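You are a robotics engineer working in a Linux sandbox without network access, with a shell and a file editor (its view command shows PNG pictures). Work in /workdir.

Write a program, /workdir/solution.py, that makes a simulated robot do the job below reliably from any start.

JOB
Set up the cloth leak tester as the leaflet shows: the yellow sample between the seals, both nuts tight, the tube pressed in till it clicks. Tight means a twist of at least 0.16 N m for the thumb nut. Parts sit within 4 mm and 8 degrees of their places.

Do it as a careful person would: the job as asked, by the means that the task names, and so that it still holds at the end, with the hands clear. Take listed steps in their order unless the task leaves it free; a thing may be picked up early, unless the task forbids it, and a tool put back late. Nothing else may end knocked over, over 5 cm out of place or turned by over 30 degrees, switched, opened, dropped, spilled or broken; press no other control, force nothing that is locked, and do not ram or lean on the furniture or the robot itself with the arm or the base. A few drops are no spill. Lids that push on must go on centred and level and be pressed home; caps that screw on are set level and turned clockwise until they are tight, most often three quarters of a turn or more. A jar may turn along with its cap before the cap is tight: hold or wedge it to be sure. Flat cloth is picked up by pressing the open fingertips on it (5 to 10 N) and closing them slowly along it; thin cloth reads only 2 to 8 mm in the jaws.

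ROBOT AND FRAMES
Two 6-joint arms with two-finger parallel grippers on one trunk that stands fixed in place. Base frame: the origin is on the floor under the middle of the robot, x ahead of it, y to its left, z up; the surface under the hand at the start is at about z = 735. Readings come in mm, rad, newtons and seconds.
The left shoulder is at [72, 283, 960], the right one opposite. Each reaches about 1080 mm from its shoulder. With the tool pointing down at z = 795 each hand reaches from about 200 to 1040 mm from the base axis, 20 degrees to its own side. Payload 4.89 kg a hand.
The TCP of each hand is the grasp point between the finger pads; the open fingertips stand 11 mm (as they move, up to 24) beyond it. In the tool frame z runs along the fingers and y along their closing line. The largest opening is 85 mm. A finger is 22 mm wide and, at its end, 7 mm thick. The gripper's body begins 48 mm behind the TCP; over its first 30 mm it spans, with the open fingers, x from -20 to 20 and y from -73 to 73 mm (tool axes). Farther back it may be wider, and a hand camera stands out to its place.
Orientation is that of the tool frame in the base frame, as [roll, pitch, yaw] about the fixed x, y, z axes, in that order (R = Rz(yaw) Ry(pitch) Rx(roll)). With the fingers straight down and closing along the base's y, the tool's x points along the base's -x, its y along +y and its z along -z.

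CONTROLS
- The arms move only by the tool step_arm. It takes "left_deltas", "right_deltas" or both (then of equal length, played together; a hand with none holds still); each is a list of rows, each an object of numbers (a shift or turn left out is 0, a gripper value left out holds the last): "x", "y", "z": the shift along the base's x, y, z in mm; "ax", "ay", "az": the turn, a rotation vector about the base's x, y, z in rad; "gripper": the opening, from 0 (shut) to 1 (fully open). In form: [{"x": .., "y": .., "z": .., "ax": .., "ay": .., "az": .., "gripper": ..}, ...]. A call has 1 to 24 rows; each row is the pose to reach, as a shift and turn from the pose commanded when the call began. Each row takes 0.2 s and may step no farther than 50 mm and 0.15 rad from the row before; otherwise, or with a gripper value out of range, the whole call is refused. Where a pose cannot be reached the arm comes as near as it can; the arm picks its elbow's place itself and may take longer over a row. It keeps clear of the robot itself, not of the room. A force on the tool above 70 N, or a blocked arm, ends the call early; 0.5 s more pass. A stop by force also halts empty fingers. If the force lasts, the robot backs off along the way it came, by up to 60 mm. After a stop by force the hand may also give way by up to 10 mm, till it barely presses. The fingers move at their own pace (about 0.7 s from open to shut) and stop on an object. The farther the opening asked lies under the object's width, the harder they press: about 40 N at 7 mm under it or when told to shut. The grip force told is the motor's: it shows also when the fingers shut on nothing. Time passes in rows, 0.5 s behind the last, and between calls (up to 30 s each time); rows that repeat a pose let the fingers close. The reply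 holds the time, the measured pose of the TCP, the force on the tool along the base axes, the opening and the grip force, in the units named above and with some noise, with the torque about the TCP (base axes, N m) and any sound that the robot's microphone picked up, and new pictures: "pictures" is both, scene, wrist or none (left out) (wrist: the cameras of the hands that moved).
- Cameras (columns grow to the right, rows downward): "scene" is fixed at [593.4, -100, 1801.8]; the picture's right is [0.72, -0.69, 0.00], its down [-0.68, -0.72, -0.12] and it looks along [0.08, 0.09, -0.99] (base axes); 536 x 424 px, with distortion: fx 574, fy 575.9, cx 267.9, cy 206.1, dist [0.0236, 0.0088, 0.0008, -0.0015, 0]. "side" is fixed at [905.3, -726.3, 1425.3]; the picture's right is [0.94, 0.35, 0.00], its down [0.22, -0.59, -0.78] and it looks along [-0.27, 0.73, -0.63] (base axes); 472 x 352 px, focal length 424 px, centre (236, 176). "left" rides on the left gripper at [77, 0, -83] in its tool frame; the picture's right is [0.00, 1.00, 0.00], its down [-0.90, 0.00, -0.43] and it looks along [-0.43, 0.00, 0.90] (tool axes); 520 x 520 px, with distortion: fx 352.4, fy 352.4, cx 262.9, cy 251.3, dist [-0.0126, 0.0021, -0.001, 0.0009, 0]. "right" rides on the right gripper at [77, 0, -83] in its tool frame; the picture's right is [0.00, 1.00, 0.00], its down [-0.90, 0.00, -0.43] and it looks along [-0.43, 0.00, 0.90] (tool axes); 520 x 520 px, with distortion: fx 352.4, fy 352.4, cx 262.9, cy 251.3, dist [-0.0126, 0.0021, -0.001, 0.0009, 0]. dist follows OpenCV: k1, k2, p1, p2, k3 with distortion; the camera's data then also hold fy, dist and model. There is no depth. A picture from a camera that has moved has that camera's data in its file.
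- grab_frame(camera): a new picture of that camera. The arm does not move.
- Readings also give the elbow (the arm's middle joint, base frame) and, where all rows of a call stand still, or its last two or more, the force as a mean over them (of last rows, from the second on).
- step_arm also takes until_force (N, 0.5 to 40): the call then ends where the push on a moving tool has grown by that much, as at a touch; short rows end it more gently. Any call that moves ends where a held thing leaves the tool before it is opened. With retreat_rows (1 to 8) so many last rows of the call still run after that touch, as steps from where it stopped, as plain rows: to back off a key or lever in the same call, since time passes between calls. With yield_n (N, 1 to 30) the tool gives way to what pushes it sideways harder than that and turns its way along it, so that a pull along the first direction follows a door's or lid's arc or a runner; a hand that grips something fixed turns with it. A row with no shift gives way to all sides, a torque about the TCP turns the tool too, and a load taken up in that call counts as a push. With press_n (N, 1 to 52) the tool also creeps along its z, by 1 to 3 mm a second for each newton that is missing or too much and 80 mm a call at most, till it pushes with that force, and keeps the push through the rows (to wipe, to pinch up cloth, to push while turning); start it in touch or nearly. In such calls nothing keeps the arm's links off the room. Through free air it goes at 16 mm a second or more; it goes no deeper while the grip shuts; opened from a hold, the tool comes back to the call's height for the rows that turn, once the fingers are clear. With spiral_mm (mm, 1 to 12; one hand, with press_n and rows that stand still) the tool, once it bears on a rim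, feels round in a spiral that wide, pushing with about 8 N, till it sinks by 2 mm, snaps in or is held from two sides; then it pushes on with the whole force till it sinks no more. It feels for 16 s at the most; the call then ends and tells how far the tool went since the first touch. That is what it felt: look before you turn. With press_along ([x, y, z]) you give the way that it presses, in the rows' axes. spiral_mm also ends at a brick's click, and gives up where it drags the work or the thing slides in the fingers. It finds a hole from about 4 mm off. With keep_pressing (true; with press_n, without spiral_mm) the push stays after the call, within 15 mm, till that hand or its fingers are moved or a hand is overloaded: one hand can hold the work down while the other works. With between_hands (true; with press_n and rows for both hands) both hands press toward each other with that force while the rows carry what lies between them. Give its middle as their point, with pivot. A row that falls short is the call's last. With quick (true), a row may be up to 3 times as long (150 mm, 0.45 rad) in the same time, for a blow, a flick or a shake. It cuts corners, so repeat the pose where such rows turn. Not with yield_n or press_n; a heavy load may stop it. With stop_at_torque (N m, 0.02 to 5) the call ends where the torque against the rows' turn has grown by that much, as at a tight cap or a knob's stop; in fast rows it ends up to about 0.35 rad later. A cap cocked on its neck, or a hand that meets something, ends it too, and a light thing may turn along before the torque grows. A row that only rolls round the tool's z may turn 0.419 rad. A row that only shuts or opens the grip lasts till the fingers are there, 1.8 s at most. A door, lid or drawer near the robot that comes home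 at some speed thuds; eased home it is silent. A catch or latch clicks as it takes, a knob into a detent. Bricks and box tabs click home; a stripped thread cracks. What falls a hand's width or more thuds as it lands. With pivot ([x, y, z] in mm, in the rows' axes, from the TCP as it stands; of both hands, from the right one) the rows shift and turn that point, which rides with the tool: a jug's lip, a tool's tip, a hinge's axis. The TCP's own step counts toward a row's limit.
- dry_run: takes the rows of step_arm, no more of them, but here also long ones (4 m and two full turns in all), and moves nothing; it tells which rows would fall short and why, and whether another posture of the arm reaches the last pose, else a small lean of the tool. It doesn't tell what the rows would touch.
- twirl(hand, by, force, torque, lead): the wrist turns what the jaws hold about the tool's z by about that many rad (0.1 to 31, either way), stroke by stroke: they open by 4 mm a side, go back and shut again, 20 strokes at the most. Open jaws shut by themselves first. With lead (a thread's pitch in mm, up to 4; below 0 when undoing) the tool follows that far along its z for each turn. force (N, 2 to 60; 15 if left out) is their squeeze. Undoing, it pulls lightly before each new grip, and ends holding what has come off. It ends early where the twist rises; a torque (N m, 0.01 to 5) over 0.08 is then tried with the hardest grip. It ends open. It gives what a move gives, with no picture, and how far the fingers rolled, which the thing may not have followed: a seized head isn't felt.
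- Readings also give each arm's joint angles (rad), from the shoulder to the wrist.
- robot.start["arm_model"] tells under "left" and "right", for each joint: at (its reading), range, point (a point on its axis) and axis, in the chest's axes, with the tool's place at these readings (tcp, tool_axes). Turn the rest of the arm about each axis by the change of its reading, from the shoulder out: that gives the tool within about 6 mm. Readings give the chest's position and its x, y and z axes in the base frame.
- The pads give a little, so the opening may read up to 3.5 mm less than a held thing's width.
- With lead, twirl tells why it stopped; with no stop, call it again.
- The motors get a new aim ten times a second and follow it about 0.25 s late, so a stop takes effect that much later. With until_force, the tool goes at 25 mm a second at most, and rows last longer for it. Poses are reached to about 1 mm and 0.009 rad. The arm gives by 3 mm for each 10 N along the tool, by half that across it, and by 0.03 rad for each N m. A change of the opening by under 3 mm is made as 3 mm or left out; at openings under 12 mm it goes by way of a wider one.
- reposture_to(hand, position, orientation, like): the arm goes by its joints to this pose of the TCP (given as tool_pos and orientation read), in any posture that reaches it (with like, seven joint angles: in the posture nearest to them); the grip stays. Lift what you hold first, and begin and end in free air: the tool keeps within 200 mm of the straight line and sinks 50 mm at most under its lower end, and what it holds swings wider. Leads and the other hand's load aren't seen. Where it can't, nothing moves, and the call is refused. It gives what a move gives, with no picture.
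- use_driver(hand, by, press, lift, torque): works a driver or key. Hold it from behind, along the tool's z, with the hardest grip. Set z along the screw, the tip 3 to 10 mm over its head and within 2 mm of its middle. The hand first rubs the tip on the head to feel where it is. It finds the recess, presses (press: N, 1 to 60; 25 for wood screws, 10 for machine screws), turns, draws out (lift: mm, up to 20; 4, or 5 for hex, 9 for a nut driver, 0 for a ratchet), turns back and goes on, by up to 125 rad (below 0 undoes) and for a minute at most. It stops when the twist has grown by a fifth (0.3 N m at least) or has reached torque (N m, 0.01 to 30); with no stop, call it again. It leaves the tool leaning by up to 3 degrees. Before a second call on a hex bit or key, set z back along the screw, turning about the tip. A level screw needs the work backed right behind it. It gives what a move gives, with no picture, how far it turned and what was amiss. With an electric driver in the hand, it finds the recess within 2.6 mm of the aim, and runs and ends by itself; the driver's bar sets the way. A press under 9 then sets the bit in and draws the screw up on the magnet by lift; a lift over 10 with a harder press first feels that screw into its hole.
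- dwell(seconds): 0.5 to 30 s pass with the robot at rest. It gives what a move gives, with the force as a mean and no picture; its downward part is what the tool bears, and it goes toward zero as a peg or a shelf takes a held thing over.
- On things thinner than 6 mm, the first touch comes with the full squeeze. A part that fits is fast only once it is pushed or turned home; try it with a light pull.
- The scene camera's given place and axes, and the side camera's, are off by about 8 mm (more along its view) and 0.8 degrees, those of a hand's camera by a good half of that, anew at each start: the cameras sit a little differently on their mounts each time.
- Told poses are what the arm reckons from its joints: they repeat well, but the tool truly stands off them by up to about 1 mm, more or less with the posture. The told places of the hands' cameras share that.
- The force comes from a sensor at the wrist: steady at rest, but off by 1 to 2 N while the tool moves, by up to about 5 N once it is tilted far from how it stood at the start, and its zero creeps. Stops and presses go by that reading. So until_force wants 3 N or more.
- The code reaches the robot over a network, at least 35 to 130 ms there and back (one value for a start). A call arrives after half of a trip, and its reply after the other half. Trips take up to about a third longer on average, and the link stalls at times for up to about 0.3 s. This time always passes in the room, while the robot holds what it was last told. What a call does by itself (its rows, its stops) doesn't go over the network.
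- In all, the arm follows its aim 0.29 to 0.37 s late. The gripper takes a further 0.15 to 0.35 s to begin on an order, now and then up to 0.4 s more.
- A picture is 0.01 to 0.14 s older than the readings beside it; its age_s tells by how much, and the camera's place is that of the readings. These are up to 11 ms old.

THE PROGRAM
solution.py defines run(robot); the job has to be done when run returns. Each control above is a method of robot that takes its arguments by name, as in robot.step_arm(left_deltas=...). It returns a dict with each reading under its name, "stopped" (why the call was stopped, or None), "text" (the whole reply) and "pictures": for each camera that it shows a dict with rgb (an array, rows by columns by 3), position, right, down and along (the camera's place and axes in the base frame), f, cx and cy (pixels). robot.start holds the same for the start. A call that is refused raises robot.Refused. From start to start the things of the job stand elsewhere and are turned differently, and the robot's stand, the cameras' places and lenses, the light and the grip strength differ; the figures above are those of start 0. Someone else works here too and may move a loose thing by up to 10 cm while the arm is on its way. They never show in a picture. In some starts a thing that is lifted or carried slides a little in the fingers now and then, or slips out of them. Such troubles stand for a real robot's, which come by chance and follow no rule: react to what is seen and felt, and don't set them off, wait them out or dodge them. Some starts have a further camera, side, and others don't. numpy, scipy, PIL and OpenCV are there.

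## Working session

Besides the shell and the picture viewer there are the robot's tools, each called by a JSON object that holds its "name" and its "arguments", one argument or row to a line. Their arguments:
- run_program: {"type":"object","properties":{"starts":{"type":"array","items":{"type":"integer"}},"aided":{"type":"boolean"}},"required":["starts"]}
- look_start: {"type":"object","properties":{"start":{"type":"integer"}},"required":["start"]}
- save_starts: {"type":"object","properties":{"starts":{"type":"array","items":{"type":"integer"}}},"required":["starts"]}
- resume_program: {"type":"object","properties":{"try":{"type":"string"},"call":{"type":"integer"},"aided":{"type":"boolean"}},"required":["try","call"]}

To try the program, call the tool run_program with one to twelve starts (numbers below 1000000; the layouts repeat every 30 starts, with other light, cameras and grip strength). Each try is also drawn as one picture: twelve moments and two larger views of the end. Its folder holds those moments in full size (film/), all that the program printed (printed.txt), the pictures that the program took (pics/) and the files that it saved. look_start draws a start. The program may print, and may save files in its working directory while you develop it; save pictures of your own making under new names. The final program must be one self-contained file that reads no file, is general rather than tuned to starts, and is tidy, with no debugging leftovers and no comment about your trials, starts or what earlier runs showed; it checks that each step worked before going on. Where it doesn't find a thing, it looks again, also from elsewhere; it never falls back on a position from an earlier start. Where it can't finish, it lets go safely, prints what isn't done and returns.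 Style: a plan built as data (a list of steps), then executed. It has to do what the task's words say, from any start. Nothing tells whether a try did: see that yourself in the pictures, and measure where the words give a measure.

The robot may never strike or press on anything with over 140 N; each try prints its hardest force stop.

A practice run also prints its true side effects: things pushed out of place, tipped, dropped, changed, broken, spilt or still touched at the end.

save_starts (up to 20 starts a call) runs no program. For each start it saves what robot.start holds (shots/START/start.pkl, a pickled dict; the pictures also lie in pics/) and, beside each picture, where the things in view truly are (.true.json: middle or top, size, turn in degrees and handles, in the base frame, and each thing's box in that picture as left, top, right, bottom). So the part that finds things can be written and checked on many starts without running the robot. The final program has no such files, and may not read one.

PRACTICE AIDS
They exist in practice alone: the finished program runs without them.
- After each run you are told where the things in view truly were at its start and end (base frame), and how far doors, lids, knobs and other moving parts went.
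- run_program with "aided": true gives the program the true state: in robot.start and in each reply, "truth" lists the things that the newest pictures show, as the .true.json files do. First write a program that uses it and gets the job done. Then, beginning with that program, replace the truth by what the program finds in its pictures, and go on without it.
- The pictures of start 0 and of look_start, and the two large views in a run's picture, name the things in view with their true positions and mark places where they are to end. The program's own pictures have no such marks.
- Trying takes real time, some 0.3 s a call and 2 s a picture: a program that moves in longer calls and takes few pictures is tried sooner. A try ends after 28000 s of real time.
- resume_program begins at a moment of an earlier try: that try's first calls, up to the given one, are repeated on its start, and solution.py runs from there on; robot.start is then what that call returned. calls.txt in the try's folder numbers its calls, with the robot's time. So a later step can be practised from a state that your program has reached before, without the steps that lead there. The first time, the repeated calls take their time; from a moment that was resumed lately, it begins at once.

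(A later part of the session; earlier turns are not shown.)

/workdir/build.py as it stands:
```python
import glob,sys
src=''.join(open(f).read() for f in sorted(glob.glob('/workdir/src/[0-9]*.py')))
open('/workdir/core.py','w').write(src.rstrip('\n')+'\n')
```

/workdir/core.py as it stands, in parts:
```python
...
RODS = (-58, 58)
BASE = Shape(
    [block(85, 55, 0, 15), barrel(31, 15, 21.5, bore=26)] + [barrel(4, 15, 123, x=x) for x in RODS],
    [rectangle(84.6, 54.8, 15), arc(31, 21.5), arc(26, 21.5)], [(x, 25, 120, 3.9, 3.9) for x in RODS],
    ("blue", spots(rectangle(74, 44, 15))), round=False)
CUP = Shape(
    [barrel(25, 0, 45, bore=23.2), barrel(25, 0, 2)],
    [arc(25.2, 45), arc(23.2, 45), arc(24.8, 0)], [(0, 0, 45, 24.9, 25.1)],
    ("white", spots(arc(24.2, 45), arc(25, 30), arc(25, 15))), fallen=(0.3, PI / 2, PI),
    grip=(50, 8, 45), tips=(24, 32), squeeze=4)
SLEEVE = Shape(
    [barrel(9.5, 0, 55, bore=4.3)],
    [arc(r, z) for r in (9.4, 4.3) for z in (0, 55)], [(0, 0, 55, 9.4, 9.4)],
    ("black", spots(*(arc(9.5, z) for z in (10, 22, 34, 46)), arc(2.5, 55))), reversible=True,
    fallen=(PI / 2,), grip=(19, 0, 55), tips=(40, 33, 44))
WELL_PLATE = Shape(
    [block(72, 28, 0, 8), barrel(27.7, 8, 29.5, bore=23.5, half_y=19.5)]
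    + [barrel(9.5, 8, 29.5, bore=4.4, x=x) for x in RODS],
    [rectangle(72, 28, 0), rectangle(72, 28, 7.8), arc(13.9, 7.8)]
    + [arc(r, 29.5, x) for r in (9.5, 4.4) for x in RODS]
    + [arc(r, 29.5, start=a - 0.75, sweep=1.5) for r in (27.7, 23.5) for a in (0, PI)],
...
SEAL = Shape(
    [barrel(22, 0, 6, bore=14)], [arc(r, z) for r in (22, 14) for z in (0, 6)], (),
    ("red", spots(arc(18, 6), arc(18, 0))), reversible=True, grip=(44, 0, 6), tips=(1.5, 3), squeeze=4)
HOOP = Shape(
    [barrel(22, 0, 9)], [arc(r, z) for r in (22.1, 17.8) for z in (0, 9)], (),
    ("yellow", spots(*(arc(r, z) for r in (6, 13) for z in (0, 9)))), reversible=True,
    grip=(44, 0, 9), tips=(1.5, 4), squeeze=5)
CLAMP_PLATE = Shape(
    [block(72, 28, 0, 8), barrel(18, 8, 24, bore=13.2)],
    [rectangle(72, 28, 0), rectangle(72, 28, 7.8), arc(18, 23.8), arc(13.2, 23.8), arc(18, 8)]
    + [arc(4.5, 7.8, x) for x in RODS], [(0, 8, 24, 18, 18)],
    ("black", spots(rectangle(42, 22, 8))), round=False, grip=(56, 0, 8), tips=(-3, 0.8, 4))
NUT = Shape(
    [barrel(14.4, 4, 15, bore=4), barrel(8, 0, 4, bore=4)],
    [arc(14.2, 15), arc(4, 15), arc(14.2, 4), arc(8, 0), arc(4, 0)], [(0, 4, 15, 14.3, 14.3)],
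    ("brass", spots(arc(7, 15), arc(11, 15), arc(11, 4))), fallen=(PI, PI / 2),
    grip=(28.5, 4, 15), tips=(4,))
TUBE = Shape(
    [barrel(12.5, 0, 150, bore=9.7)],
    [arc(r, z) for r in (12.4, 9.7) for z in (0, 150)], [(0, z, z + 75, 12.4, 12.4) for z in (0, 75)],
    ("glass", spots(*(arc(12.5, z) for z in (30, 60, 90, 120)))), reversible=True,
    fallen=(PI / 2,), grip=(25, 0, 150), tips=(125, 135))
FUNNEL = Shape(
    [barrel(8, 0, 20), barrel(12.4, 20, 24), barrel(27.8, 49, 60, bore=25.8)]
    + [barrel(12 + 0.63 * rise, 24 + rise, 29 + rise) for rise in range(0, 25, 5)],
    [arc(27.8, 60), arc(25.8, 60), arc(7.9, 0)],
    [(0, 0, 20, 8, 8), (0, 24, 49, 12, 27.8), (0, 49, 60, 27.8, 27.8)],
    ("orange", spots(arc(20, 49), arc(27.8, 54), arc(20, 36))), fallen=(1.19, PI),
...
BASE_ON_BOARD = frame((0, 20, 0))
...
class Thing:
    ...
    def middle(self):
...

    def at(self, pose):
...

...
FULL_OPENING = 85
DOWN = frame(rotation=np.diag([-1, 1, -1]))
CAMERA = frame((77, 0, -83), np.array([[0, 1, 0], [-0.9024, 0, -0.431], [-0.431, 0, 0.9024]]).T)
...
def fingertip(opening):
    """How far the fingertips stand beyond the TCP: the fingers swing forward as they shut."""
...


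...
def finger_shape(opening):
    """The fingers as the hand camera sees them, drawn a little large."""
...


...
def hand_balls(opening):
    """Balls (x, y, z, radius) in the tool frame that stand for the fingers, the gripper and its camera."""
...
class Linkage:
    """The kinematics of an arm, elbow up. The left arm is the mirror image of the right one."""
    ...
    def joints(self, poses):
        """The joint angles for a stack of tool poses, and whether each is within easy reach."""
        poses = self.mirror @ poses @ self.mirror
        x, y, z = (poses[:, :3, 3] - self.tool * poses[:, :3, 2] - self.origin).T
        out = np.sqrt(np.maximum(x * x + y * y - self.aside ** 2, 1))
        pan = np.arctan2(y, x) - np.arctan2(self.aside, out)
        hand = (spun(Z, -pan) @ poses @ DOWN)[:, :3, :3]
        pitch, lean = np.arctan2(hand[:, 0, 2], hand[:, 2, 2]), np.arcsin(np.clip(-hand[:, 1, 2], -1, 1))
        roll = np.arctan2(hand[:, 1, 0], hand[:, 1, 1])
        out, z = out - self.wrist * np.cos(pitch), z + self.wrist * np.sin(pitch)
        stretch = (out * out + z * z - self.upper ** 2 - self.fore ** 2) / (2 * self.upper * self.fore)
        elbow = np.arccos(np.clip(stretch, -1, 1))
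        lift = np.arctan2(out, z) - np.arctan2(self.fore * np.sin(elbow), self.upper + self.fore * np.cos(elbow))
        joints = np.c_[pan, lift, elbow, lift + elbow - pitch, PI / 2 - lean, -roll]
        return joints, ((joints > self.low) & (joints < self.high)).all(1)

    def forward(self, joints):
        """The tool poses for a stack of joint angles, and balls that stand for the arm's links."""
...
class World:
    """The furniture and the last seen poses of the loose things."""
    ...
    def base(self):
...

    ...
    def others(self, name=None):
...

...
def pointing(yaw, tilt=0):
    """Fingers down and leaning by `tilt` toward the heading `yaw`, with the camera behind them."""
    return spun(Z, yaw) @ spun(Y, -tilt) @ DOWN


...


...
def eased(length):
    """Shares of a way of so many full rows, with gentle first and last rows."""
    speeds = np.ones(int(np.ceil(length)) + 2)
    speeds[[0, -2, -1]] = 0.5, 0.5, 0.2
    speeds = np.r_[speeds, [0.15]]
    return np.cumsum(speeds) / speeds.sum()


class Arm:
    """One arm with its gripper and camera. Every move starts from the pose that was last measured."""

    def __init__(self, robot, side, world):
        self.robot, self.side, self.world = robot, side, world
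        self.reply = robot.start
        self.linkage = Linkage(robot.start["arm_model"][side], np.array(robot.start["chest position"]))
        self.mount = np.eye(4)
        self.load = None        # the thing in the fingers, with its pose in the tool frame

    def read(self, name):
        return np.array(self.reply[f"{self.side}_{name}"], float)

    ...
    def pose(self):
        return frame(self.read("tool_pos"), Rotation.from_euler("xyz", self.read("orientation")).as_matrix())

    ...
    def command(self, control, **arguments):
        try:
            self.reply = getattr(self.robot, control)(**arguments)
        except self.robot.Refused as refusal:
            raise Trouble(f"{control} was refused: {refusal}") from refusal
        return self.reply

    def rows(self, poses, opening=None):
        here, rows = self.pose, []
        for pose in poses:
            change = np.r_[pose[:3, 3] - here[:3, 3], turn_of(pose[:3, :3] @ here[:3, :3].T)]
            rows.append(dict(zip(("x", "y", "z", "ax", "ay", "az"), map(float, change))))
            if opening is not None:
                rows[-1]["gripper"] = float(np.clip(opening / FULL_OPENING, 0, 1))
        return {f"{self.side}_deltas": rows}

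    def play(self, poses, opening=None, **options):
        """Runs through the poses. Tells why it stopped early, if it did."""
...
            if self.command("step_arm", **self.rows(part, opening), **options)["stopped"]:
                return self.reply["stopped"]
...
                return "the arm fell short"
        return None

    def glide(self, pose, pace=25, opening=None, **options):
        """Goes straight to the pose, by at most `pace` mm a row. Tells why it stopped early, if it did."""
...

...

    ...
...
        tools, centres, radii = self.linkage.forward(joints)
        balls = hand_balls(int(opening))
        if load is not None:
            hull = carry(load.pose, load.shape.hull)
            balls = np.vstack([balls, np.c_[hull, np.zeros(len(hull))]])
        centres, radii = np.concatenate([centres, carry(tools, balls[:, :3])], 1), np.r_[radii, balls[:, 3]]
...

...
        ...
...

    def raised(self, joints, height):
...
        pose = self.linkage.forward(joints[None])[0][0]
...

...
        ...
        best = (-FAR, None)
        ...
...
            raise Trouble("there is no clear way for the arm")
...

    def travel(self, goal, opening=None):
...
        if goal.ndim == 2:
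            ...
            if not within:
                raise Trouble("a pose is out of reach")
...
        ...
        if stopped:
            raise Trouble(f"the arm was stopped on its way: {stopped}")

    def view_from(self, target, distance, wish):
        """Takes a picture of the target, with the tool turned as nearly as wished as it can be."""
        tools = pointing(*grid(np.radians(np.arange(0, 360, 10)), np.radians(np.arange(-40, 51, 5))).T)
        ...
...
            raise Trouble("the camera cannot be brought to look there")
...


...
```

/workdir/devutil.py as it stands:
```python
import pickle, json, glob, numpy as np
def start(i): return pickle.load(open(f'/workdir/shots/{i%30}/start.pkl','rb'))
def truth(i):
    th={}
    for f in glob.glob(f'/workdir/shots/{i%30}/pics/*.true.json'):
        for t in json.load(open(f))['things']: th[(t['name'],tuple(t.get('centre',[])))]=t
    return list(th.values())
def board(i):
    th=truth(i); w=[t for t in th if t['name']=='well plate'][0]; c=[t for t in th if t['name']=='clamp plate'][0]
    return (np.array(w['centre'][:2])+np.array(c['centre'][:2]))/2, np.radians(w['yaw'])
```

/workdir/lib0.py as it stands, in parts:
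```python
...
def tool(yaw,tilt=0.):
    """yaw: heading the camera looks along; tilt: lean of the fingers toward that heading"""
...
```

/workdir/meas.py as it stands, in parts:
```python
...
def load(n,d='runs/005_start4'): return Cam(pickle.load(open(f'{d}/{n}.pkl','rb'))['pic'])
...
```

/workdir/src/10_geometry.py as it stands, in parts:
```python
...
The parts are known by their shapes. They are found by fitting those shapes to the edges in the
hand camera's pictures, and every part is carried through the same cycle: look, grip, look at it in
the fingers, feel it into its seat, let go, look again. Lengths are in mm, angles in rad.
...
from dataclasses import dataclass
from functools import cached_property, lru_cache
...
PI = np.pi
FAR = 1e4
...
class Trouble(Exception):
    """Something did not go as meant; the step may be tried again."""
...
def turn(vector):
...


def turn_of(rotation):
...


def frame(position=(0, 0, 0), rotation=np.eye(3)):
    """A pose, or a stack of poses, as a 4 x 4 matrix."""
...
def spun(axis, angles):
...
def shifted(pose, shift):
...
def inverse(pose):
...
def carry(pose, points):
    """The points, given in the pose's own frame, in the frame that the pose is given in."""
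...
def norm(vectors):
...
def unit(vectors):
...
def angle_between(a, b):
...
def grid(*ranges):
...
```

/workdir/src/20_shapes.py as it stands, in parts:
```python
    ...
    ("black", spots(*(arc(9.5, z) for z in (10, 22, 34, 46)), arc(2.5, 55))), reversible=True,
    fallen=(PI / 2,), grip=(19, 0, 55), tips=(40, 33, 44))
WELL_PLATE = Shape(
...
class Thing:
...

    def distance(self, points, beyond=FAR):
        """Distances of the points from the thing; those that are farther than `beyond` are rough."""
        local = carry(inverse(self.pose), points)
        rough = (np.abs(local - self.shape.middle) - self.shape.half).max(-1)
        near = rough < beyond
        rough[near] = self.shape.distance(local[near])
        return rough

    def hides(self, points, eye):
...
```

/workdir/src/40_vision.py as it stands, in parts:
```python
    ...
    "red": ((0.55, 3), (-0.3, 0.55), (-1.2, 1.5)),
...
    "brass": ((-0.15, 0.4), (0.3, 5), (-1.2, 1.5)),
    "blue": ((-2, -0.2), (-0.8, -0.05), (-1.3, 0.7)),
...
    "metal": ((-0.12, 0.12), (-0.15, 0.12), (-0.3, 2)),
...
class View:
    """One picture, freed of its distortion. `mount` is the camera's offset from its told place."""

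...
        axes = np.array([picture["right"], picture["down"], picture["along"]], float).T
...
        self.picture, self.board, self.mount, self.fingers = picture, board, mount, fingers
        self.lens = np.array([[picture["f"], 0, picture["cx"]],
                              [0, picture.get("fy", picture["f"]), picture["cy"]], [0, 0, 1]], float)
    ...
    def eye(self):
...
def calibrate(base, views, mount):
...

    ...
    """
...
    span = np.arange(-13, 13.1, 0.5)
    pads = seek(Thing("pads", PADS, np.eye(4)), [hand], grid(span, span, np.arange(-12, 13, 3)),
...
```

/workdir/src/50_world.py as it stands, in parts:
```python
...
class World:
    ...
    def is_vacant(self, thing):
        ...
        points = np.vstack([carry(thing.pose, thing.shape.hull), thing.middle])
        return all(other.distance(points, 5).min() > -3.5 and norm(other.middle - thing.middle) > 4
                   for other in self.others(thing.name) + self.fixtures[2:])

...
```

```bash
cd /workdir && python3 - <<'E'
import re
def sub(f,a,b):
    s=open(f).read(); assert s.count(a)==1,(f,a,s.count(a)); open(f,'w').write(s.replace(a,b))
f='src/40_vision.py'
sub(f,'''    """One picture, freed of its distortion. `mount` is the camera's offset from its told place."""

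    def __init__(self, picture, board=None, mount=np.eye(4), fingers=None):
        axes = np.array([picture["right"], picture["down"], picture["along"]], float).T
        self.told = frame(picture["position"], turn(turn_of(axes)))
        self.picture, self.board, self.mount, self.fingers = picture, board, mount, fingers
''','''    """One picture, freed of its distortion. `mount` is the camera's offset from its told place."""

    def __init__(self, picture, board=None, mount=np.eye(4), tool=None, fingers=None):
        axes = np.array([picture["right"], picture["down"], picture["along"]], float).T
        self.told = frame(picture["position"], turn(turn_of(axes))) if tool is None else tool @ CAMERA
        self.picture, self.board, self.mount, self.fingers = picture, board, mount, fingers
''')
sub(f,'''    hand = View({**views[0].picture, "rgb": np.mean([view.picture["rgb"] for view in views], 0)}, mount=mount)
    hand.told = CAMERA
''','''    blurred = {**views[0].picture, "rgb": np.mean([view.picture["rgb"] for view in views], 0)}
    hand = View(blurred, mount=mount, tool=np.eye(4))
''')
sub(f,'"orange": ((0.35, 3), (0.6, 5), (-1.2, 1.5)),','"orange": ((0.35, 3), (0.45, 5), (-1.3, 1.5)),')
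sub(f,'"yellow": ((-0.1, 0.35), (0.6, 5), (-0.4, 1.5)),','"yellow": ((-0.1, 0.35), (0.5, 5), (-0.4, 1.5)),')
sub(f,'"glass": ((-0.5, -0.06), (-0.3, 0.05), (-0.1, 1.2)),','"glass": ((-0.5, -0.03), (-0.3, 0.09), (-0.1, 1.2)),')
sub(f,'"white": ((-0.12, 0.12), (-0.12, 0.18), (0.15, 2)),','"white": ((-0.12, 0.12), (-0.12, 0.18), (0.03, 2)),')
E
cat > src/60_arm.py <<'E'
# ------------------------------------------------------------------------------------------ motion

TUCKED = np.array([0, -0.5, 1.9, 1.4, PI / 2, 0])
PARKED = TUCKED - (PI / 2, 0, 0, 0, 0, 0)
GIVE = np.array([0.15, 0.15, 0.3])      # mm by which the tool gives way to a newton, along its axes


def pointing(yaw, tilt=0):
    """Fingers down and leaning by `tilt` toward the heading `yaw`, with the camera behind them."""
    return spun(Z, yaw) @ spun(Y, -tilt) @ DOWN


def apart(a, b):
    """The distance and the angle between two poses."""
    return norm(a[..., :3, 3] - b[..., :3, 3]), norm(turn_of(a[..., :3, :3] @ np.swapaxes(b[..., :3, :3], -1, -2)))


def blend(start, end, shares):
    shares = np.asarray(shares)[:, None]
    rotation = turn(shares * turn_of(end[:3, :3] @ start[:3, :3].T)) @ start[:3, :3]
    return frame(start[:3, 3] + shares * (end[:3, 3] - start[:3, 3]), rotation)


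def eased(length):
    """Shares of a way of so many full rows, with gentle first and last rows."""
    speeds = np.ones(int(np.ceil(length)) + 2)
    speeds[[0, -2, -1]] = 0.5, 0.5, 0.2
    speeds = np.r_[speeds, [0.15]]
    return np.cumsum(speeds) / speeds.sum()


class Arm:
    """One arm with its gripper and camera. Every move starts from the pose that was last measured."""

    def __init__(self, robot, side, world):
        self.robot, self.side, self.world = robot, side, world
        self.reply = robot.start
        self.linkage = Linkage(robot.start["arm_model"][side], np.array(robot.start["chest position"]))
        self.mount = np.eye(4)
        self.load = None        # the thing in the fingers, with its pose in the tool frame

    def read(self, name):
        return np.array(self.reply[f"{self.side}_{name}"], float)

    @property
    def pose(self):
        return frame(self.read("tool_pos"), Rotation.from_euler("xyz", self.read("orientation")).as_matrix())

    @property
    def joints(self):
        return np.delete(self.read("joint angles"), 2)

    @property
    def opening(self):
        return int(np.clip(np.round(self.read("width")), 0, FULL_OPENING))

    @property
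    def held(self):
        return self.load.at(self.pose @ self.load.pose)

    def command(self, control, **arguments):
        try:
            self.reply = getattr(self.robot, control)(**arguments)
        except self.robot.Refused as refusal:
            raise Trouble(f"{control} was refused: {refusal}") from refusal
        return self.reply

    def rows(self, poses, opening=None):
        here, rows = self.pose, []
        for pose in poses:
            change = np.r_[pose[:3, 3] - here[:3, 3], turn_of(pose[:3, :3] @ here[:3, :3].T)]
            rows.append(dict(zip(("x", "y", "z", "ax", "ay", "az"), map(float, change))))
            if opening is not None:
                rows[-1]["gripper"] = float(np.clip(opening / FULL_OPENING, 0, 1))
        return {f"{self.side}_deltas": rows}

    def play(self, poses, opening=None, **options):
        """Runs through the poses. Tells why it stopped early, if it did."""
        for part in np.array_split(poses, -(-len(poses) // 24)):
            if self.command("step_arm", **self.rows(part, opening), **options)["stopped"]:
                return self.reply["stopped"]
            if "press_n" not in options and apart(self.pose, part[-1])[0] > 9:
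                return "the arm fell short"
        return None

    def glide(self, pose, pace=25, opening=None, **options):
        """Goes straight to the pose, by at most `pace` mm a row. Tells why it stopped early, if it did."""
        distance, angle = apart(self.pose, pose)
        return self.play(blend(self.pose, pose, eased(max(distance / pace, angle / 0.1))), opening, **options)

    def rest(self, opening=None, **options):
        """Stands still, so that the arm settles and the fingers get to their opening."""
        return self.play([self.pose] * 3, opening, **options)

    def look(self):
        self.rest(pictures="wrist")
        fingers = Thing("fingers", finger_shape(self.opening), self.pose)
        return View(self.reply["pictures"][self.side], self.world.board, self.mount, self.pose, fingers)

    def gaps(self, joints, opening, obstacles, load=None):
        """For each row of joint angles, the gaps from the balls of arm, hand and load to the obstacles."""
        tools, centres, radii = self.linkage.forward(joints)
        balls = hand_balls(int(opening))
        if load is not None:
            hull = carry(load.pose, load.shape.hull)
            balls = np.vstack([balls, np.c_[hull, np.zeros(len(hull))]])
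        centres, radii = np.concatenate([centres, carry(tools, balls[:, :3])], 1), np.r_[radii, balls[:, 3]]
        return np.min([thing.distance(centres, radii + 30) for thing in obstacles], 0) - radii, radii

    def rate(self, lanes, openings, obstacles):
        """What it costs to lead the hand along each lane of poses; infinite where that cannot be done."""
        joints, within = self.linkage.joints(lanes.reshape(-1, 4, 4))
        joints, costs = joints.reshape(len(lanes), -1, 6), np.full(len(lanes), np.inf)
        able = within.reshape(len(lanes), -1).all(1) & (np.ptp(joints, axis=1).max(1) < 1)
        if able.any():
            joints = joints[able]
            strain = np.maximum(0.6 - joints[..., 2].min(1), 0) + np.maximum(np.abs(joints[:, 0, 5]) - 2.6, 0) / 2
            costs[able] = strain + 0.03 * np.abs(joints[:, -1] - self.joints).max(1)
            for opening, stops in zip(openings, (joints, joints[:, :1])):
                gaps, radii = self.gaps(stops.reshape(-1, 6), opening, obstacles)
                gaps = gaps.reshape(len(joints), -1, len(radii)).min(1)
                crowding = np.exp(-np.maximum(gaps, 0) / np.where(radii > 0, 5, 1.5)) @ np.where(radii > 0, 0.3, 0.03)
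                costs[able] += np.where(gaps.min(1) > 0.5, crowding, np.inf)
        return costs

    def raised(self, joints, height):
        """Joint angles with hand and load at least that high, drawn in as far as the reach demands."""
        pose = self.linkage.forward(joints[None])[0][0]
        points = hand_balls(0)[:, :3] if self.load is None else np.vstack(
            [hand_balls(0)[:, :3], carry(self.load.pose, self.load.shape.hull)])
        inward = unit((np.diag(self.linkage.mirror)[:3] * self.linkage.origin - pose[:3, 3]) * (1, 1, 0))
        shifts = max(height - carry(pose, points)[:, 2].min(), 0) * Z + np.arange(0, 300, 10)[:, None] * inward
        choices, within = self.linkage.joints(shifted(pose, shifts))
        within &= np.abs(choices[:, 5] - joints[5]) < 1
        return choices[within.argmax()] if within.any() else joints

    def route(self, goal, opening):
        """Joint angles, close together, that lead to the goal over whatever is or may be on the table."""
        start, safe = self.linkage.joints(self.pose[None])[0][0], self.world.board[2, 3] + self.world.headroom
        routes = [[start, goal]] if apart(*self.linkage.forward(np.array([start, goal]))[0])[0] < 60 else []
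        routes += [[start, self.raised(start, safe + up), self.raised(goal, safe + up), goal] for up in range(0, 301, 40)]
        routes += [[start, self.raised(start, safe + 100), TUCKED + start * (1, 0, 0, 0, 0, 1),
                    TUCKED + goal * (1, 0, 0, 0, 0, 1), self.raised(goal, safe + 100), goal]]
        obstacles = self.world.fixtures + self.world.others(self.load and self.load.name)
        best = (-FAR, None)
        for route in routes:
            path = np.vstack([np.linspace(a, b, 2 + int(np.abs(a - b).max() / 0.015)) for a, b in zip(route, route[1:])])
            gaps = self.gaps(path, opening, obstacles, self.load)[0].min(1)
            gone = np.r_[0, np.cumsum(np.abs(np.diff(path, axis=0)).max(1))]
            wanted = np.minimum(22, np.minimum(gaps[0] - 2 + 40 * gone, gaps[-1] - 2 + 40 * (gone[-1] - gone)))
            if (gaps - wanted).min() >= 0:
                return path
            if gaps.min() > min(3, gaps[0] - 2, gaps[-1] - 2):
                best = max(best, ((gaps - wanted).min(), path), key=lambda pair: pair[0])
        if best[1] is None:
            raise Trouble("there is no clear way for the arm")
        return best[1]

    def travel(self, goal, opening=None):
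        """Goes through free air to a tool pose or to joint angles."""
        if goal.ndim == 2:
            (goal,), (within,) = self.linkage.joints(goal[None])
            if not within:
                raise Trouble("a pose is out of reach")
        path = self.route(goal, max(self.opening, opening or 0))
        poses = self.linkage.forward(path)[0]
        distances, angles = apart(poses[1:], poses[:-1])
        lengths = np.r_[0, np.cumsum(np.maximum(distances / (42 if self.load is None else 30), angles / 0.125) + 1e-9)]
        path = np.stack([np.interp(eased(lengths[-1]) * lengths[-1], lengths, joint) for joint in path.T], 1)
        stopped = self.play(self.linkage.forward(path)[0], opening)
        if stopped:
            raise Trouble(f"the arm was stopped on its way: {stopped}")

    def view_from(self, target, distance, wish):
        """Takes a picture of the target, with the tool turned as nearly as wished as it can be."""
        tools = pointing(*grid(np.radians(np.arange(0, 360, 10)), np.radians(np.arange(-40, 51, 5))).T)
        tools[:, :3, 3] = target - carry(tools @ CAMERA, [distance * unit(np.array([0, -0.15, 1]))])[:, 0]
        joints, within = self.linkage.joints(tools)
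        costs = apart(tools, wish)[1] + 0.02 * np.abs(joints - self.joints).max(1)
        choices = joints[[i for i in np.argsort(costs) if within[i]][:150]]
        if len(choices):
            choices = choices[self.gaps(choices, FULL_OPENING, self.world.fixtures + self.world.others())[0].min(1) > 25]
        if not len(choices):
            raise Trouble("the camera cannot be brought to look there")
        self.travel(choices[0], FULL_OPENING)
        return self.look()


E
cat > src/65_grasp.py <<'E'
# ------------------------------------------------------------------------------------------ grasps

@dataclass(eq=False)
class Hold:
    """A way to hold a shape: the tool's pose in the shape's frame."""
    tool: np.ndarray
    cost: float


@lru_cache(maxsize=None)
def holds(shape):
    """The holds across a shape's y, best first: upright, deep and on the middle of the pads."""
    width, low, high = shape.grip
    pad = grid(np.linspace(-11, 11, 23), [0], fingertip(width - 2) - np.linspace(0, 20, 21))
    found = []
    for tilt, (rank, tip), aside in product(np.radians(range(-70, 71, 5)), enumerate(shape.tips), (0, 4, -4, 8, -8)):
        points = carry(pointing(0, tilt), pad)
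        rise = tip - points[:, 2].min()
        touching = points[(points[:, 2] + rise >= low) & (points[:, 2] + rise <= high)]
        offset = aside - touching[:, 0].mean()
        if not shape.round or np.count_nonzero(np.abs(touching[:, 0] + offset) < 1) >= min(high - low, 9):
            cost = 1.2 * abs(tilt) + 0.25 * rank + 0.06 * abs(aside)
            found.append(Hold(shifted(pointing(0, tilt), (offset, 0, rise)), cost))
    return sorted(found, key=lambda hold: hold.cost)


def alike(shape, pose):
    """The poses in which the shape lies just as it does in this one."""
    count = 24 if shape.round else 2
    poses = pose @ spun(Z, np.arange(count) * 2 * PI / count)
    return np.concatenate([poses, poses @ frame(shape.height * Z, turn(PI * Y))]) if shape.reversible else poses


def squared(thing, board):
    """The thing's pose, spun about its own axis if it is round, so that its y is level."""
    axis = thing.pose[:3, 2]
    if not thing.shape.round:
        return thing.pose
    side = unit(np.cross(Z, axis)) if abs(axis[2]) < 0.998 else board[:3, 1]
    front = unit(np.cross(side, axis))
    return frame(thing.pose[:3, 3], np.c_[front, np.cross(axis, front), axis])


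def lanes(tools, rise, back=0):
    """For each tool pose the way out: straight up by `rise`, then back along the fingers."""
    ups = np.r_[0, np.linspace(6, rise, 1 + int(rise / 14))]
    stops = [shifted(tools, up * Z) for up in ups]
    return np.stack(stops + [stops[-1] @ frame(-share * back * Z) for share in (0.5, 1) if back], -3)


@dataclass(eq=False)
class Way:
    """A way for the hand to get at a thing, or to put it down."""
    pose: np.ndarray        # the thing's pose
    lane: np.ndarray        # tool poses, from the one at the thing outward
    opening: float
    cost: float


def best_way(arm, thing, poses, tool, rise, back=0):
    """The best way to come at the thing, in one of these poses, with the tool at `tool` in its frame."""
    width = thing.shape.grip[0]
    poses = poses[(poses @ tool)[:, 2, 2] < -0.3]
    if not len(poses):
        return None
    ways = lanes(poses @ tool, rise, back)
    obstacles = arm.world.fixtures + arm.world.others(thing.name)
    best = None
    for room, extra in ((16, 0), (8, 0.25)):
        if best is None or best.cost > extra + 0.1:
            costs = arm.rate(ways, (width + room, width - 2), obstacles) + extra
            for i in np.argsort(costs):
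                if costs[i] >= (best.cost if best else np.inf):
                    break
                if arm.rate(ways[i:i + 1], [width + room], [thing.at(poses[i])])[0] < np.inf:
                    best = Way(poses[i], ways[i], width + room, costs[i])
    return best


def plan_grasp(arm, thing, goals, rise, upright=False):
    """The best hold with which to take the thing and put it in one of the goal poses, and the way to take it."""
    poses, best = alike(thing.shape, squared(thing, arm.world.board)), (np.inf, None, None)
    for hold in holds(thing.shape):
        if hold.cost > best[0] - 0.3 or upright and norm(hold.tool[:2, 2:]).max() > 0.01:
            continue
        take = best_way(arm, thing, poses, hold.tool, 32, 60)
        if take and hold.cost + take.cost < best[0]:
            put = best_way(arm, thing, goals, hold.tool, rise)
            if put and hold.cost + take.cost + put.cost < best[0]:
                best = hold.cost + take.cost + put.cost, hold, take
    return best[1:]


E
cat > src/70_job.py <<'E'
# ---------------------------------------------------------------------------------------- the plan

@dataclass(frozen=True)
class Step:
    part: str
    shape: Shape
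    host: str           # what the part goes onto
    seat: tuple         # where its foot ends up, in the host's frame
    depth: float        # how far it is guided before it gets there
    fastening: str = ""


PLAN = [
    Step("cup", CUP, "base", (0, 0, 15), 6.5),
    Step("sleeve 1", SLEEVE, "base", (RODS[0], 0, 15), 108),
    Step("sleeve 2", SLEEVE, "base", (RODS[1], 0, 15), 108),
    Step("well plate", WELL_PLATE, "base", (0, 0, 70), 53),
    Step("seal 1", SEAL, "well plate", (0, 0, 8), 21.5),
    Step("hoop", HOOP, "well plate", (0, 0, 14), 15.5),
    Step("seal 2", SEAL, "well plate", (0, 0, 23), 6.5),
    Step("clamp plate", CLAMP_PLATE, "base", (0, 0, 100), 23),
    Step("nut 1", NUT, "base", (RODS[0], 0, 108), 15, "screw"),
    Step("nut 2", NUT, "base", (RODS[1], 0, 108), 15, "screw"),
    Step("tube", TUBE, "clamp plate", (0, 0, 8), 16, "click"),
    Step("funnel", FUNNEL, "tube", (0, 0, 130), 20),
]
E
sed -i 's/^from functools import cached_property, lru_cache/from functools import cached_property, lru_cache\nfrom itertools import product/' src/10_geometry.py
python3 build.py
cat > t6.py <<'E'
import sys,time
from core import *
import devutil as D
NAMES={'well':'well plate','clamp':'clamp plate','seal':'seal ring','hoop':'cloth sample hoop','tube':'sight tube','funnel':'funnel','cup':'drip cup','nut':'thumb nut','sleeve':'leg sleeve'}
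class R: pass
def world(i):
    W=World(); o,a=D.board(i); W.board=frame((*o,745.5),turn(a*Z)); W.things['base']=Thing('base',BASE,W.board@BASE_ON_BOARD)
    T=D.truth(i)
    for s in PLAN:
        t=next((t for t in T if t['name']==NAMES[s.part.split()[0]]),None)
        if t is None: print('missing',s.part); continue
        T.remove(t); Rm=turn(np.radians(t['yaw'])*Z)@turn(np.radians(t['tilt'])*Y)
        c=np.array(t['centre'],float)
        if t['tilt']==0:
            z=c[2]-s.shape.middle[2]; c[2]=min((735,745.5,753.5),key=lambda h:abs(h-z))+s.shape.middle[2]
        elif t['tilt']==90: c[2]=744.5
        W.things[s.part]=Thing(s.part,s.shape,frame(c,Rm)@frame(-s.shape.middle))
    return W
if __name__=='__main__':
  for i in map(int,sys.argv[1:]):
    r=R(); r.start=D.start(i); W=world(i); A=Arm(r,'right',W); out=''; t0=time.time()
    for s in PLAN:
        if s.part not in W.things: continue
        th=W.things[s.part]; seat=W.things[s.host].pose@frame(s.seat) if s.host in W.things else None
        if seat is None: continue
        hold,take=plan_grasp(A,th,alike(s.shape,seat),s.depth+12,s.fastening=='screw')
        if hold is None: out+=f' {s.part}:NONE'
        else:
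            put=best_way(A,th,alike(s.shape,seat),hold.tool,s.depth+12)
            tilt=np.degrees(np.arccos(-hold.tool[2,2]))
            if hold.cost+take.cost+put.cost>.6: out+=f' {s.part}:T{tilt:.0f}/{hold.cost:.1f}+{take.cost:.1f}+{put.cost:.1f}'
        th.pose=seat
    print(i,out,'%.0fs'%(time.time()-t0),flush=True)
E
(python3 t6.py $(seq 0 14) > /tmp/a.txt 2>&1 & python3 t6.py $(seq 15 29) > /tmp/b.txt 2>&1; wait); cat /tmp/a.txt /tmp/b.txt
```

```text
Still running in the background as job /tmp/bash_jobs.1000/1147d079894a (pid 1940).
```

```bash
cat /tmp/a.txt /tmp/b.txt
```

```text
0  sleeve 1:T30/1.1+0.0+0.6 sleeve 2:T30/1.1+0.0+0.6 seal 1:T5/0.1+0.1+1.6 hoop:T5/0.4+0.1+0.9 clamp plate:T20/0.4+0.4+0.1 48s
1  sleeve 1:T40/1.3+0.4+0.4 sleeve 2:T30/1.1+0.0+0.5 seal 1:T5/0.1+0.1+1.6 hoop:T5/0.4+0.1+0.9 46s
2  sleeve 1:T30/1.1+0.0+0.6 sleeve 2:T30/1.1+0.0+0.6 seal 1:T5/0.1+0.1+1.6 hoop:T5/0.4+0.1+0.9 tube:T25/0.5+0.1+0.0 funnel:T25/0.5+0.2+0.1 51s
3  sleeve 1:T30/1.1+0.0+0.6 sleeve 2:T30/1.1+0.0+0.6 seal 1:T5/0.1+0.1+1.7 hoop:T5/0.4+0.1+0.9 clamp plate:T15/0.3+0.3+0.1 nut 2:T0/0.0+0.2+0.4 tube:T30/0.6+0.1+0.0 45s
4  sleeve 1:T30/1.1+0.0+0.5 sleeve 2:T30/1.1+0.0+0.5 seal 1:T5/0.1+0.1+1.7 hoop:T5/0.4+0.1+0.9 60s
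5  sleeve 1:T30/1.1+0.0+0.6 sleeve 2:T30/1.1+0.0+0.6 seal 1:T5/0.1+0.1+1.6 hoop:T5/0.4+0.1+0.9 tube:T20/0.4+0.4+0.0 47s
6  sleeve 1:T30/1.1+0.0+0.5 sleeve 2:T30/1.1+0.0+0.6 seal 1:T5/0.1+0.1+1.7 hoop:T5/0.4+0.1+0.9 60s
7  sleeve 1:T30/1.1+0.0+0.6 sleeve 2:T30/1.1+0.0+0.6 seal 1:T5/0.1+0.1+1.6 hoop:T5/0.4+0.1+0.9 funnel:T20/0.4+0.3+0.0 52s
8  sleeve 1:T30/1.1+0.0+0.6 sleeve 2:T30/1.1+0.0+0.5 seal 1:T5/0.1+0.1+1.6 hoop:T5/0.4+0.1+0.9 65s
9  sleeve 1:T30/1.1+0.0+0.6 sleeve 2:T30/1.1+0.0+0.6 seal 1:T5/0.1+0.1+1.6 hoop:T5/0.4+0.1+0.9 funnel:T45/0.9+0.3+0.0 56s
15  sleeve 1:T30/1.1+0.1+0.6 sleeve 2:T30/1.1+0.0+0.5 seal 1:T5/0.1+0.1+1.6 hoop:T5/0.4+0.1+0.9 59s
16  sleeve 1:T30/1.1+0.1+0.6 sleeve 2:T30/1.1+0.0+0.6 seal 1:T5/0.1+0.1+1.6 hoop:T5/0.4+0.1+0.9 seal 2:T5/0.1+0.1+0.4 58s
17  sleeve 1:T30/1.1+0.0+0.6 sleeve 2:T30/1.1+0.1+0.5 seal 1:T5/0.1+0.1+1.6 hoop:T5/0.4+0.1+0.9 60s
18  sleeve 1:T60/1.7+0.5+0.3 sleeve 2:T30/1.1+0.0+0.6 seal 1:T5/0.1+0.1+1.6 hoop:T5/0.4+0.1+0.9 funnel:T45/0.9+0.3+0.0 36s
19  sleeve 1:T30/1.1+0.0+0.5 sleeve 2:T30/1.1+0.0+0.6 seal 1:T5/0.1+0.1+1.6 hoop:T5/0.4+0.1+0.9 tube:T15/0.3+0.3+0.0 funnel:T15/0.3+0.4+0.0 50s
20  sleeve 1:T30/1.1+0.0+0.6 sleeve 2:T30/1.1+0.0+0.6 seal 1:T5/0.1+0.1+1.6 hoop:T5/0.4+0.1+0.9 54s
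21  sleeve 1:T30/1.1+0.0+0.5 sleeve 2:T30/1.1+0.0+0.5 seal 1:T5/0.1+0.1+1.7 hoop:T5/0.4+0.1+0.9 nut 1:NONE nut 2:NONE 60s
22  sleeve 1:T30/1.1+0.0+0.6 sleeve 2:T30/1.1+0.0+0.6 seal 1:T5/0.1+0.1+1.7 hoop:T5/0.4+0.1+0.9 funnel:T20/0.4+0.3+0.0 59s
23  sleeve 1:T30/1.1+0.0+0.6 sleeve 2:T30/1.1+0.0+0.6 seal 1:T5/0.1+0.1+1.6 hoop:T5/0.4+0.1+0.9 funnel:T30/0.6+0.4+0.0 52s
24  sleeve 1:T30/1.1+0.0+0.6 sleeve 2:T30/1.1+0.0+0.6 seal 1:T5/0.1+0.1+1.6 hoop:T5/0.4+0.1+0.9 65s
```

```bash
kill -- -$(cat /tmp/bash_jobs.1000/1147d079894a/pid); cd /workdir && python3 - <<'E'
import devutil as D, numpy as np
print(D.board(21),[ (t['name'],t['centre']) for t in D.truth(21) if 'nut' in t['name'] or 'base' in t['name']])
S=np.array([72,-283])
for i in range(30):
    T=D.truth(i)
    print(i,[int(np.linalg.norm(np.array(t['centre'][:2])-S)) for t in T if 'nut' in t['name'] or 'base' in t['name']],end='; ')
E
```

```text
(array([ 395., -100.]), np.float64(-1.5707963267948966)) [('thumb nut', [285.0, -270.0, 753.0]), ('thumb nut', [285.0, -340.0, 753.0]), ('tester base', [415.0, -100.0, 807.0])]
0 [701, 759, 728]; 1 [510, 565]; 2 [780, 833, 775]; 3 [763, 830]; 4 [313, 318, 479]; 5 [780, 833, 775]; 6 [522, 553, 493]; 7 [775, 842, 761]; 8 [497, 548, 493]; 9 [774, 839]; 10 [747, 789, 731]; 11 [510, 571]; 12 [817, 871, 801]; 13 [761, 801, 731]; 14 [710, 759, 728]; 15 [510, 555]; 16 [476, 543]; 17 [510, 561]; 18 [769, 842, 761]; 19 [745, 794, 749]; 20 [767, 801, 731]; 21 [213, 220, 388]; 22 [709, 762, 706]; 23 [747, 805, 731]; 24 [709, 767, 706]; 25 [735, 786]; 26 [513, 553, 493]; 27 [497, 553, 493]; 28 [725, 794, 749]; 29 [778, 842]; 
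```

```bash
cd /workdir && python3 - <<'E'
def sub(f,a,b):
    s=open(f).read(); assert s.count(a)==1,(f,a,s.count(a)); open(f,'w').write(s.replace(a,b))
f='src/60_arm.py'
sub(f,'''        return np.min([thing.distance(centres, radii + 30) for thing in obstacles], 0) - radii, radii
''','''        gaps = np.full(centres.shape[:2], float(reach))
        radii = np.broadcast_to(radii, gaps.shape)
        for thing in obstacles:
            near = thing.is_near(centres, radii + reach)
            gaps[near] = np.minimum(gaps[near], thing.distance(centres[near]) - radii[near])
        return gaps, radii[0]
''')
sub(f,"def gaps(self, joints, opening, obstacles, load=None):","def gaps(self, joints, opening, obstacles, load=None, reach=30):")
sub(f,'''                gaps, radii = self.gaps(stops.reshape(-1, 6), opening, obstacles)
                gaps = gaps.reshape(len(joints), -1, len(radii)).min(1)
                crowding = np.exp(-np.maximum(gaps, 0) / np.where(radii > 0, 5, 1.5)) @ np.where(radii > 0, 0.3, 0.03)
                costs[able] += np.where(gaps.min(1) > 0.5, crowding, np.inf)
''','''                gaps, radii = self.gaps(stops.reshape(-1, 6), opening, obstacles, reach=16)
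                gaps = gaps.reshape(len(joints), -1, len(radii)).min(1)
                crowding = np.exp(-np.maximum(gaps, 0) / np.where(radii > 0, 5, 1.5))
                costs[able] += np.where(gaps.min(1) > 0.5, 0.15 * crowding.max(1) + 0.002 * crowding.sum(1), np.inf)
''')
f='src/20_shapes.py'
sub(f,'''    def distance(self, points, beyond=FAR):
        """Distances of the points from the thing; those that are farther than `beyond` are rough."""
        local = carry(inverse(self.pose), points)
        rough = (np.abs(local - self.shape.middle) - self.shape.half).max(-1)
        near = rough < beyond
        rough[near] = self.shape.distance(local[near])
        return rough
''','''    def is_near(self, points, reach):
        """Which of the points are within reach of the box round the thing."""
        out = np.abs((points - self.middle) @ self.pose[:3, :3]) - self.shape.half
        return (out[..., 0] < reach) & (out[..., 1] < reach) & (out[..., 2] < reach)

    def distance(self, points):
        return self.shape.distance(carry(inverse(self.pose), points))
''')
sub(f,"grip=(19, 0, 55), tips=(40, 33, 44))","grip=(19, 0, 55), tips=(41, 33))")
sub('src/50_world.py',"other.distance(points, 5).min()","other.distance(points).min()")
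f='src/65_grasp.py'
s=open(f).read()
a=s.index('def best_way'); 
s=s[:a]+'''def best_way(arm, thing, poses, tool, rise, back=0):
    """The best way to come at the thing, in one of these poses, with the tool at `tool` in its frame."""
    width = thing.shape.grip[0]
    poses = poses[(poses @ tool)[:, 2, 2] < -0.3]
    ways = lanes(poses @ tool, rise, back)
    obstacles = arm.world.fixtures + arm.world.others(thing.name)
    for room, extra in ((14, 0), (7, 0.3)) if len(poses) else ():
        costs = arm.rate(ways, (width + room, width - 2), obstacles) + extra
        for i in np.argsort(costs)[:np.count_nonzero(costs < np.inf)][:4]:
            if arm.rate(ways[i:i + 1], [width + room], [thing.at(poses[i])])[0] < np.inf:
                return Way(poses[i], ways[i], width + room, costs[i])
    return None


def plan_grasp(arm, thing, goals, rise):
    """The best hold with which to take the thing and put it in one of the goal poses, and the way to take it."""
    poses, best, enough = alike(thing.shape, squared(thing, arm.world.board)), (np.inf, None, None), np.inf
    for hold in holds(thing.shape):
        if hold.cost > min(enough, best[0] - 0.3):
            break
        take = best_way(arm, thing, poses, hold.tool, 32, 60)
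        put = take and hold.cost + take.cost < best[0] and best_way(arm, thing, goals, hold.tool, rise)
        if put and hold.cost + take.cost + put.cost < best[0]:
            best, enough = (hold.cost + take.cost + put.cost, hold, take), min(enough, hold.cost + 0.45)
    return best[1:]


'''
s=s.replace("range(-70, 71, 5)","range(-70, 71, 10)").replace("(0, 4, -4, 8, -8)","(0, 5, -5, 9, -9)").replace("1.2 * abs(tilt) + 0.25 * rank + 0.06 * abs(aside)","1.5 * abs(tilt) + 0.3 * rank + 0.1 * abs(aside)")
open(f,'w').write(s)
sub('t6.py',",s.depth+12,s.fastening=='screw')",",s.depth+12)")
sub('t6.py',"if hold.cost+take.cost+put.cost>.6:","if hold.cost>0 or take.cost+put.cost>.7:")
E
python3 build.py; export OMP_NUM_THREADS=1; timeout 100 python3 t6.py 0 1 21
```

```text
0  sleeve 1:T10/0.8+0.0+0.2 seal 1:T10/0.3+0.1+0.2 hoop:T10/0.3+0.1+0.1 seal 2:T10/0.3+0.1+0.1 clamp plate:T10/0.3+0.2+0.1 tube:T20/0.5+0.1+0.1 funnel:T20/0.5+0.1+0.1 1s
1  sleeve 1:T20/1.4+0.2+0.1 seal 1:T10/0.3+0.1+0.2 hoop:T10/0.3+0.1+0.1 seal 2:T10/0.3+0.1+0.1 1s
21  seal 1:T10/0.3+0.0+0.2 hoop:T10/0.3+0.0+0.2 seal 2:T10/0.3+0.0+0.1 nut 1:T10/0.3+0.1+0.0 nut 2:T10/0.3+0.1+0.1 0s
```

```bash
cd /workdir && python3 - <<'E'
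def sub(f,a,b):
    s=open(f).read(); assert s.count(a)==1,(f,a,s.count(a)); open(f,'w').write(s.replace(a,b))
f='src/65_grasp.py'
sub(f,"pad = grid(np.linspace(-11, 11, 23), [0], fingertip(width - 2) - np.linspace(0, 20, 21))","pad = grid(np.linspace(-11, 11, 89), [0], fingertip(width - 2) - np.linspace(0, 20, 81))")
sub(f,'''        if not shape.round or np.count_nonzero(np.abs(touching[:, 0] + offset) < 1) >= min(high - low, 9):
''','''        contact = touching[np.abs(touching[:, 0] + offset) < 0.3, 2]
        if len(contact) and np.ptp(contact) >= min(0.45 * (high - low), 9):
''')
sub(f,"enough, hold.cost + 0.45)","enough, hold.cost + take.cost + 0.25)")
sub('src/60_arm.py',"            costs[able] = strain + 0.03","            strain += 0.9 * angle_between(lanes[able, 0, :3, 2], -Z) ** 3\n            costs[able] = strain + 0.03")
E
python3 build.py; export OMP_NUM_THREADS=1; timeout 500 python3 t6.py $(seq 0 29)
```

```text
0  sleeve 1:T10/0.8+0.1+0.2 clamp plate:T10/0.3+0.2+0.1 tube:T20/0.5+0.1+0.1 funnel:T20/0.5+0.1+0.1 1s
1  sleeve 1:T40/2.2+0.7+0.4 3s
2  clamp plate:T10/0.3+0.2+0.1 tube:T20/0.5+0.4+0.1 funnel:T20/0.5+0.2+0.1 0s
3  seal 1:T10/0.3+0.0+0.2 hoop:T10/0.3+0.1+0.2 clamp plate:T20/0.5+0.2+0.1 tube:T30/0.8+0.3+0.2 funnel:T10/0.3+0.1+0.2 0s
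4  0s
5  cup:T10/0.3+0.2+0.1 clamp plate:T10/0.3+0.2+0.1 tube:T20/0.5+0.4+0.1 0s
6  0s
7  clamp plate:T10/0.3+0.1+0.1 tube:T20/0.5+0.2+0.1 funnel:T20/0.5+0.4+0.1 0s
8  0s
9  clamp plate:T10/0.3+0.1+0.1 tube:T20/0.5+0.2+0.1 funnel:T40/1.5+0.7+0.3 1s
10  tube:T20/0.5+0.1+0.1 funnel:T20/0.5+0.4+0.1 0s
11  1s
12  clamp plate:T20/0.5+0.3+0.1 tube:T30/0.8+0.3+0.2 funnel:T50/1.3+0.9+0.6 1s
13  tube:T20/0.5+0.1+0.1 funnel:T40/1.0+0.6+0.3 1s
14  tube:T20/0.5+0.1+0.1 funnel:T20/0.5+0.1+0.1 0s
15  1s
16  sleeve 1:T10/0.8+0.1+0.2 1s
17  sleeve 1:T10/0.8+0.0+0.2 1s
18  sleeve 1:T40/2.2+1.0+0.4 clamp plate:T10/0.3+0.1+0.1 tube:T20/0.5+0.2+0.1 funnel:T40/1.5+0.7+0.3 2s
19  tube:T20/0.5+0.1+0.1 funnel:T20/0.5+0.2+0.1 0s
20  tube:T20/0.5+0.1+0.1 0s
21  nut 1:T10/0.3+0.1+0.0 nut 2:T10/0.3+0.1+0.1 0s
22  tube:T10/0.3+0.2+0.0 funnel:T20/0.5+0.4+0.1 0s
23  tube:T20/0.5+0.1+0.1 funnel:T30/0.8+0.5+0.2 1s
24  tube:T10/0.3+0.2+0.0 0s
25  sleeve 2:T10/0.8+0.0+0.2 seal 1:T10/0.3+0.3+0.2 hoop:T20/0.5+0.1+0.2 seal 2:T10/0.3+0.4+0.1 clamp plate:T20/0.5+0.2+0.1 tube:T30/0.8+0.4+0.2 funnel:T40/1.5+0.6+0.3 1s
26  0s
27  1s
28  tube:T20/0.5+0.1+0.1 funnel:T20/0.5+0.2+0.1 0s
29  clamp plate:T10/0.3+0.2+0.1 tube:T20/0.5+0.2+0.1 funnel:T20/0.5+0.4+0.1 0s
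```

```bash
cd /workdir && export OMP_NUM_THREADS=1; python3 - <<'E'
from t6 import *
r=R(); r.start=D.start(0); W=world(0); A=Arm(r,'right',W)
s=PLAN[1]; th=W.things[s.part]; seat=W.base.pose@frame(s.seat)
print(carry(inverse(W.board),[th.middle]))
W.things['cup'].pose=W.base.pose@frame((0,0,15))
for h in holds(SLEEVE)[:14]:
    t=best_way(A,th,alike(SLEEVE,squared(th,W.board)),h.tool,32,60); p=best_way(A,th,alike(SLEEVE,seat),h.tool,120)
    print(round(h.cost,2),h.tool[:3,3].round(1),t and round(t.cost,2),p and round(p.cost,2))
E
```

```text
[[-408.00061274  127.98632739   27.5       ]]
0.0 [ 0.   0.  65.3] None 0.19
0.26 [ 2.6  0.  66.9] 0.09 None
0.26 [-2.6  0.  66.9] 0.05 None
0.3 [ 0.   0.  57.3] 0.38 None
0.5 [ 5.   0.  65.3] 0.38 None
0.5 [-5.   0.  65.3] 0.33 None
0.52 [ 5.1  0.  67.6] 0.11 None
0.52 [-5.1  0.  67.6] 0.08 None
0.56 [ 2.4  0.  58.9] 0.09 None
0.56 [-2.4  0.  58.9] 0.05 None
0.76 [ 7.6  0.  66.9] 0.09 None
0.76 [-2.4  0.  66.9] 0.09 0.22
0.76 [ 2.4  0.  66.9] 0.05 0.21
0.76 [-7.6  0.  66.9] 0.05 None
```

```bash
cd /workdir && export OMP_NUM_THREADS=1; python3 - <<'E'
from t6 import *
np.set_printoptions(suppress=True,linewidth=200,precision=2)
r=R(); r.start=D.start(0); W=world(0); A=Arm(r,'right',W)
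s=PLAN[1]; th=W.things[s.part]
h=holds(SLEEVE)[0]
poses=alike(SLEEVE,squared(th,W.board))[:24]; ways=lanes(poses@h.tool,32,60)
print(A.rate(ways,(33,17),W.fixtures+W.others(th.name)))
print(A.rate(ways,(33,),[th]))
j,w=A.linkage.joints(ways[:,0]); print(j[:3],w)
for o in W.fixtures+W.others(th.name):
    g,r=A.gaps(j,33,[o]); print(o.name,g.min(1).min().round(1),g.min(1).max().round(1),g.min(0).argmin())
E
```

```text
[inf inf inf inf inf inf inf inf inf inf inf inf inf inf inf inf inf inf inf inf inf inf inf inf]
[inf inf inf inf inf inf inf inf inf inf inf inf inf inf inf inf inf inf inf inf inf inf inf inf]
[[0.86 1.23 0.47 1.7  1.57 1.64]
 [0.86 1.23 0.47 1.7  1.57 1.38]
 [0.86 1.23 0.47 1.7  1.57 1.12]] [ True  True  True  True  True  True  True  True  True  True  True  True  True  True  True  True  True  True False  True  True  True  True  True]
furniture 30.0 30.0 0
holders 30.0 30.0 0
leaflet 30.0 30.0 0
trunk 30.0 30.0 0
base 30.0 30.0 0
cup 30.0 30.0 0
sleeve 2 30.0 30.0 0
well plate 30.0 30.0 0
seal 1 30.0 30.0 0
hoop 30.0 30.0 0
seal 2 30.0 30.0 0
clamp plate 30.0 30.0 0
nut 1 30.0 30.0 0
nut 2 30.0 30.0 0
tube 30.0 30.0 0
funnel 30.0 30.0 0
```

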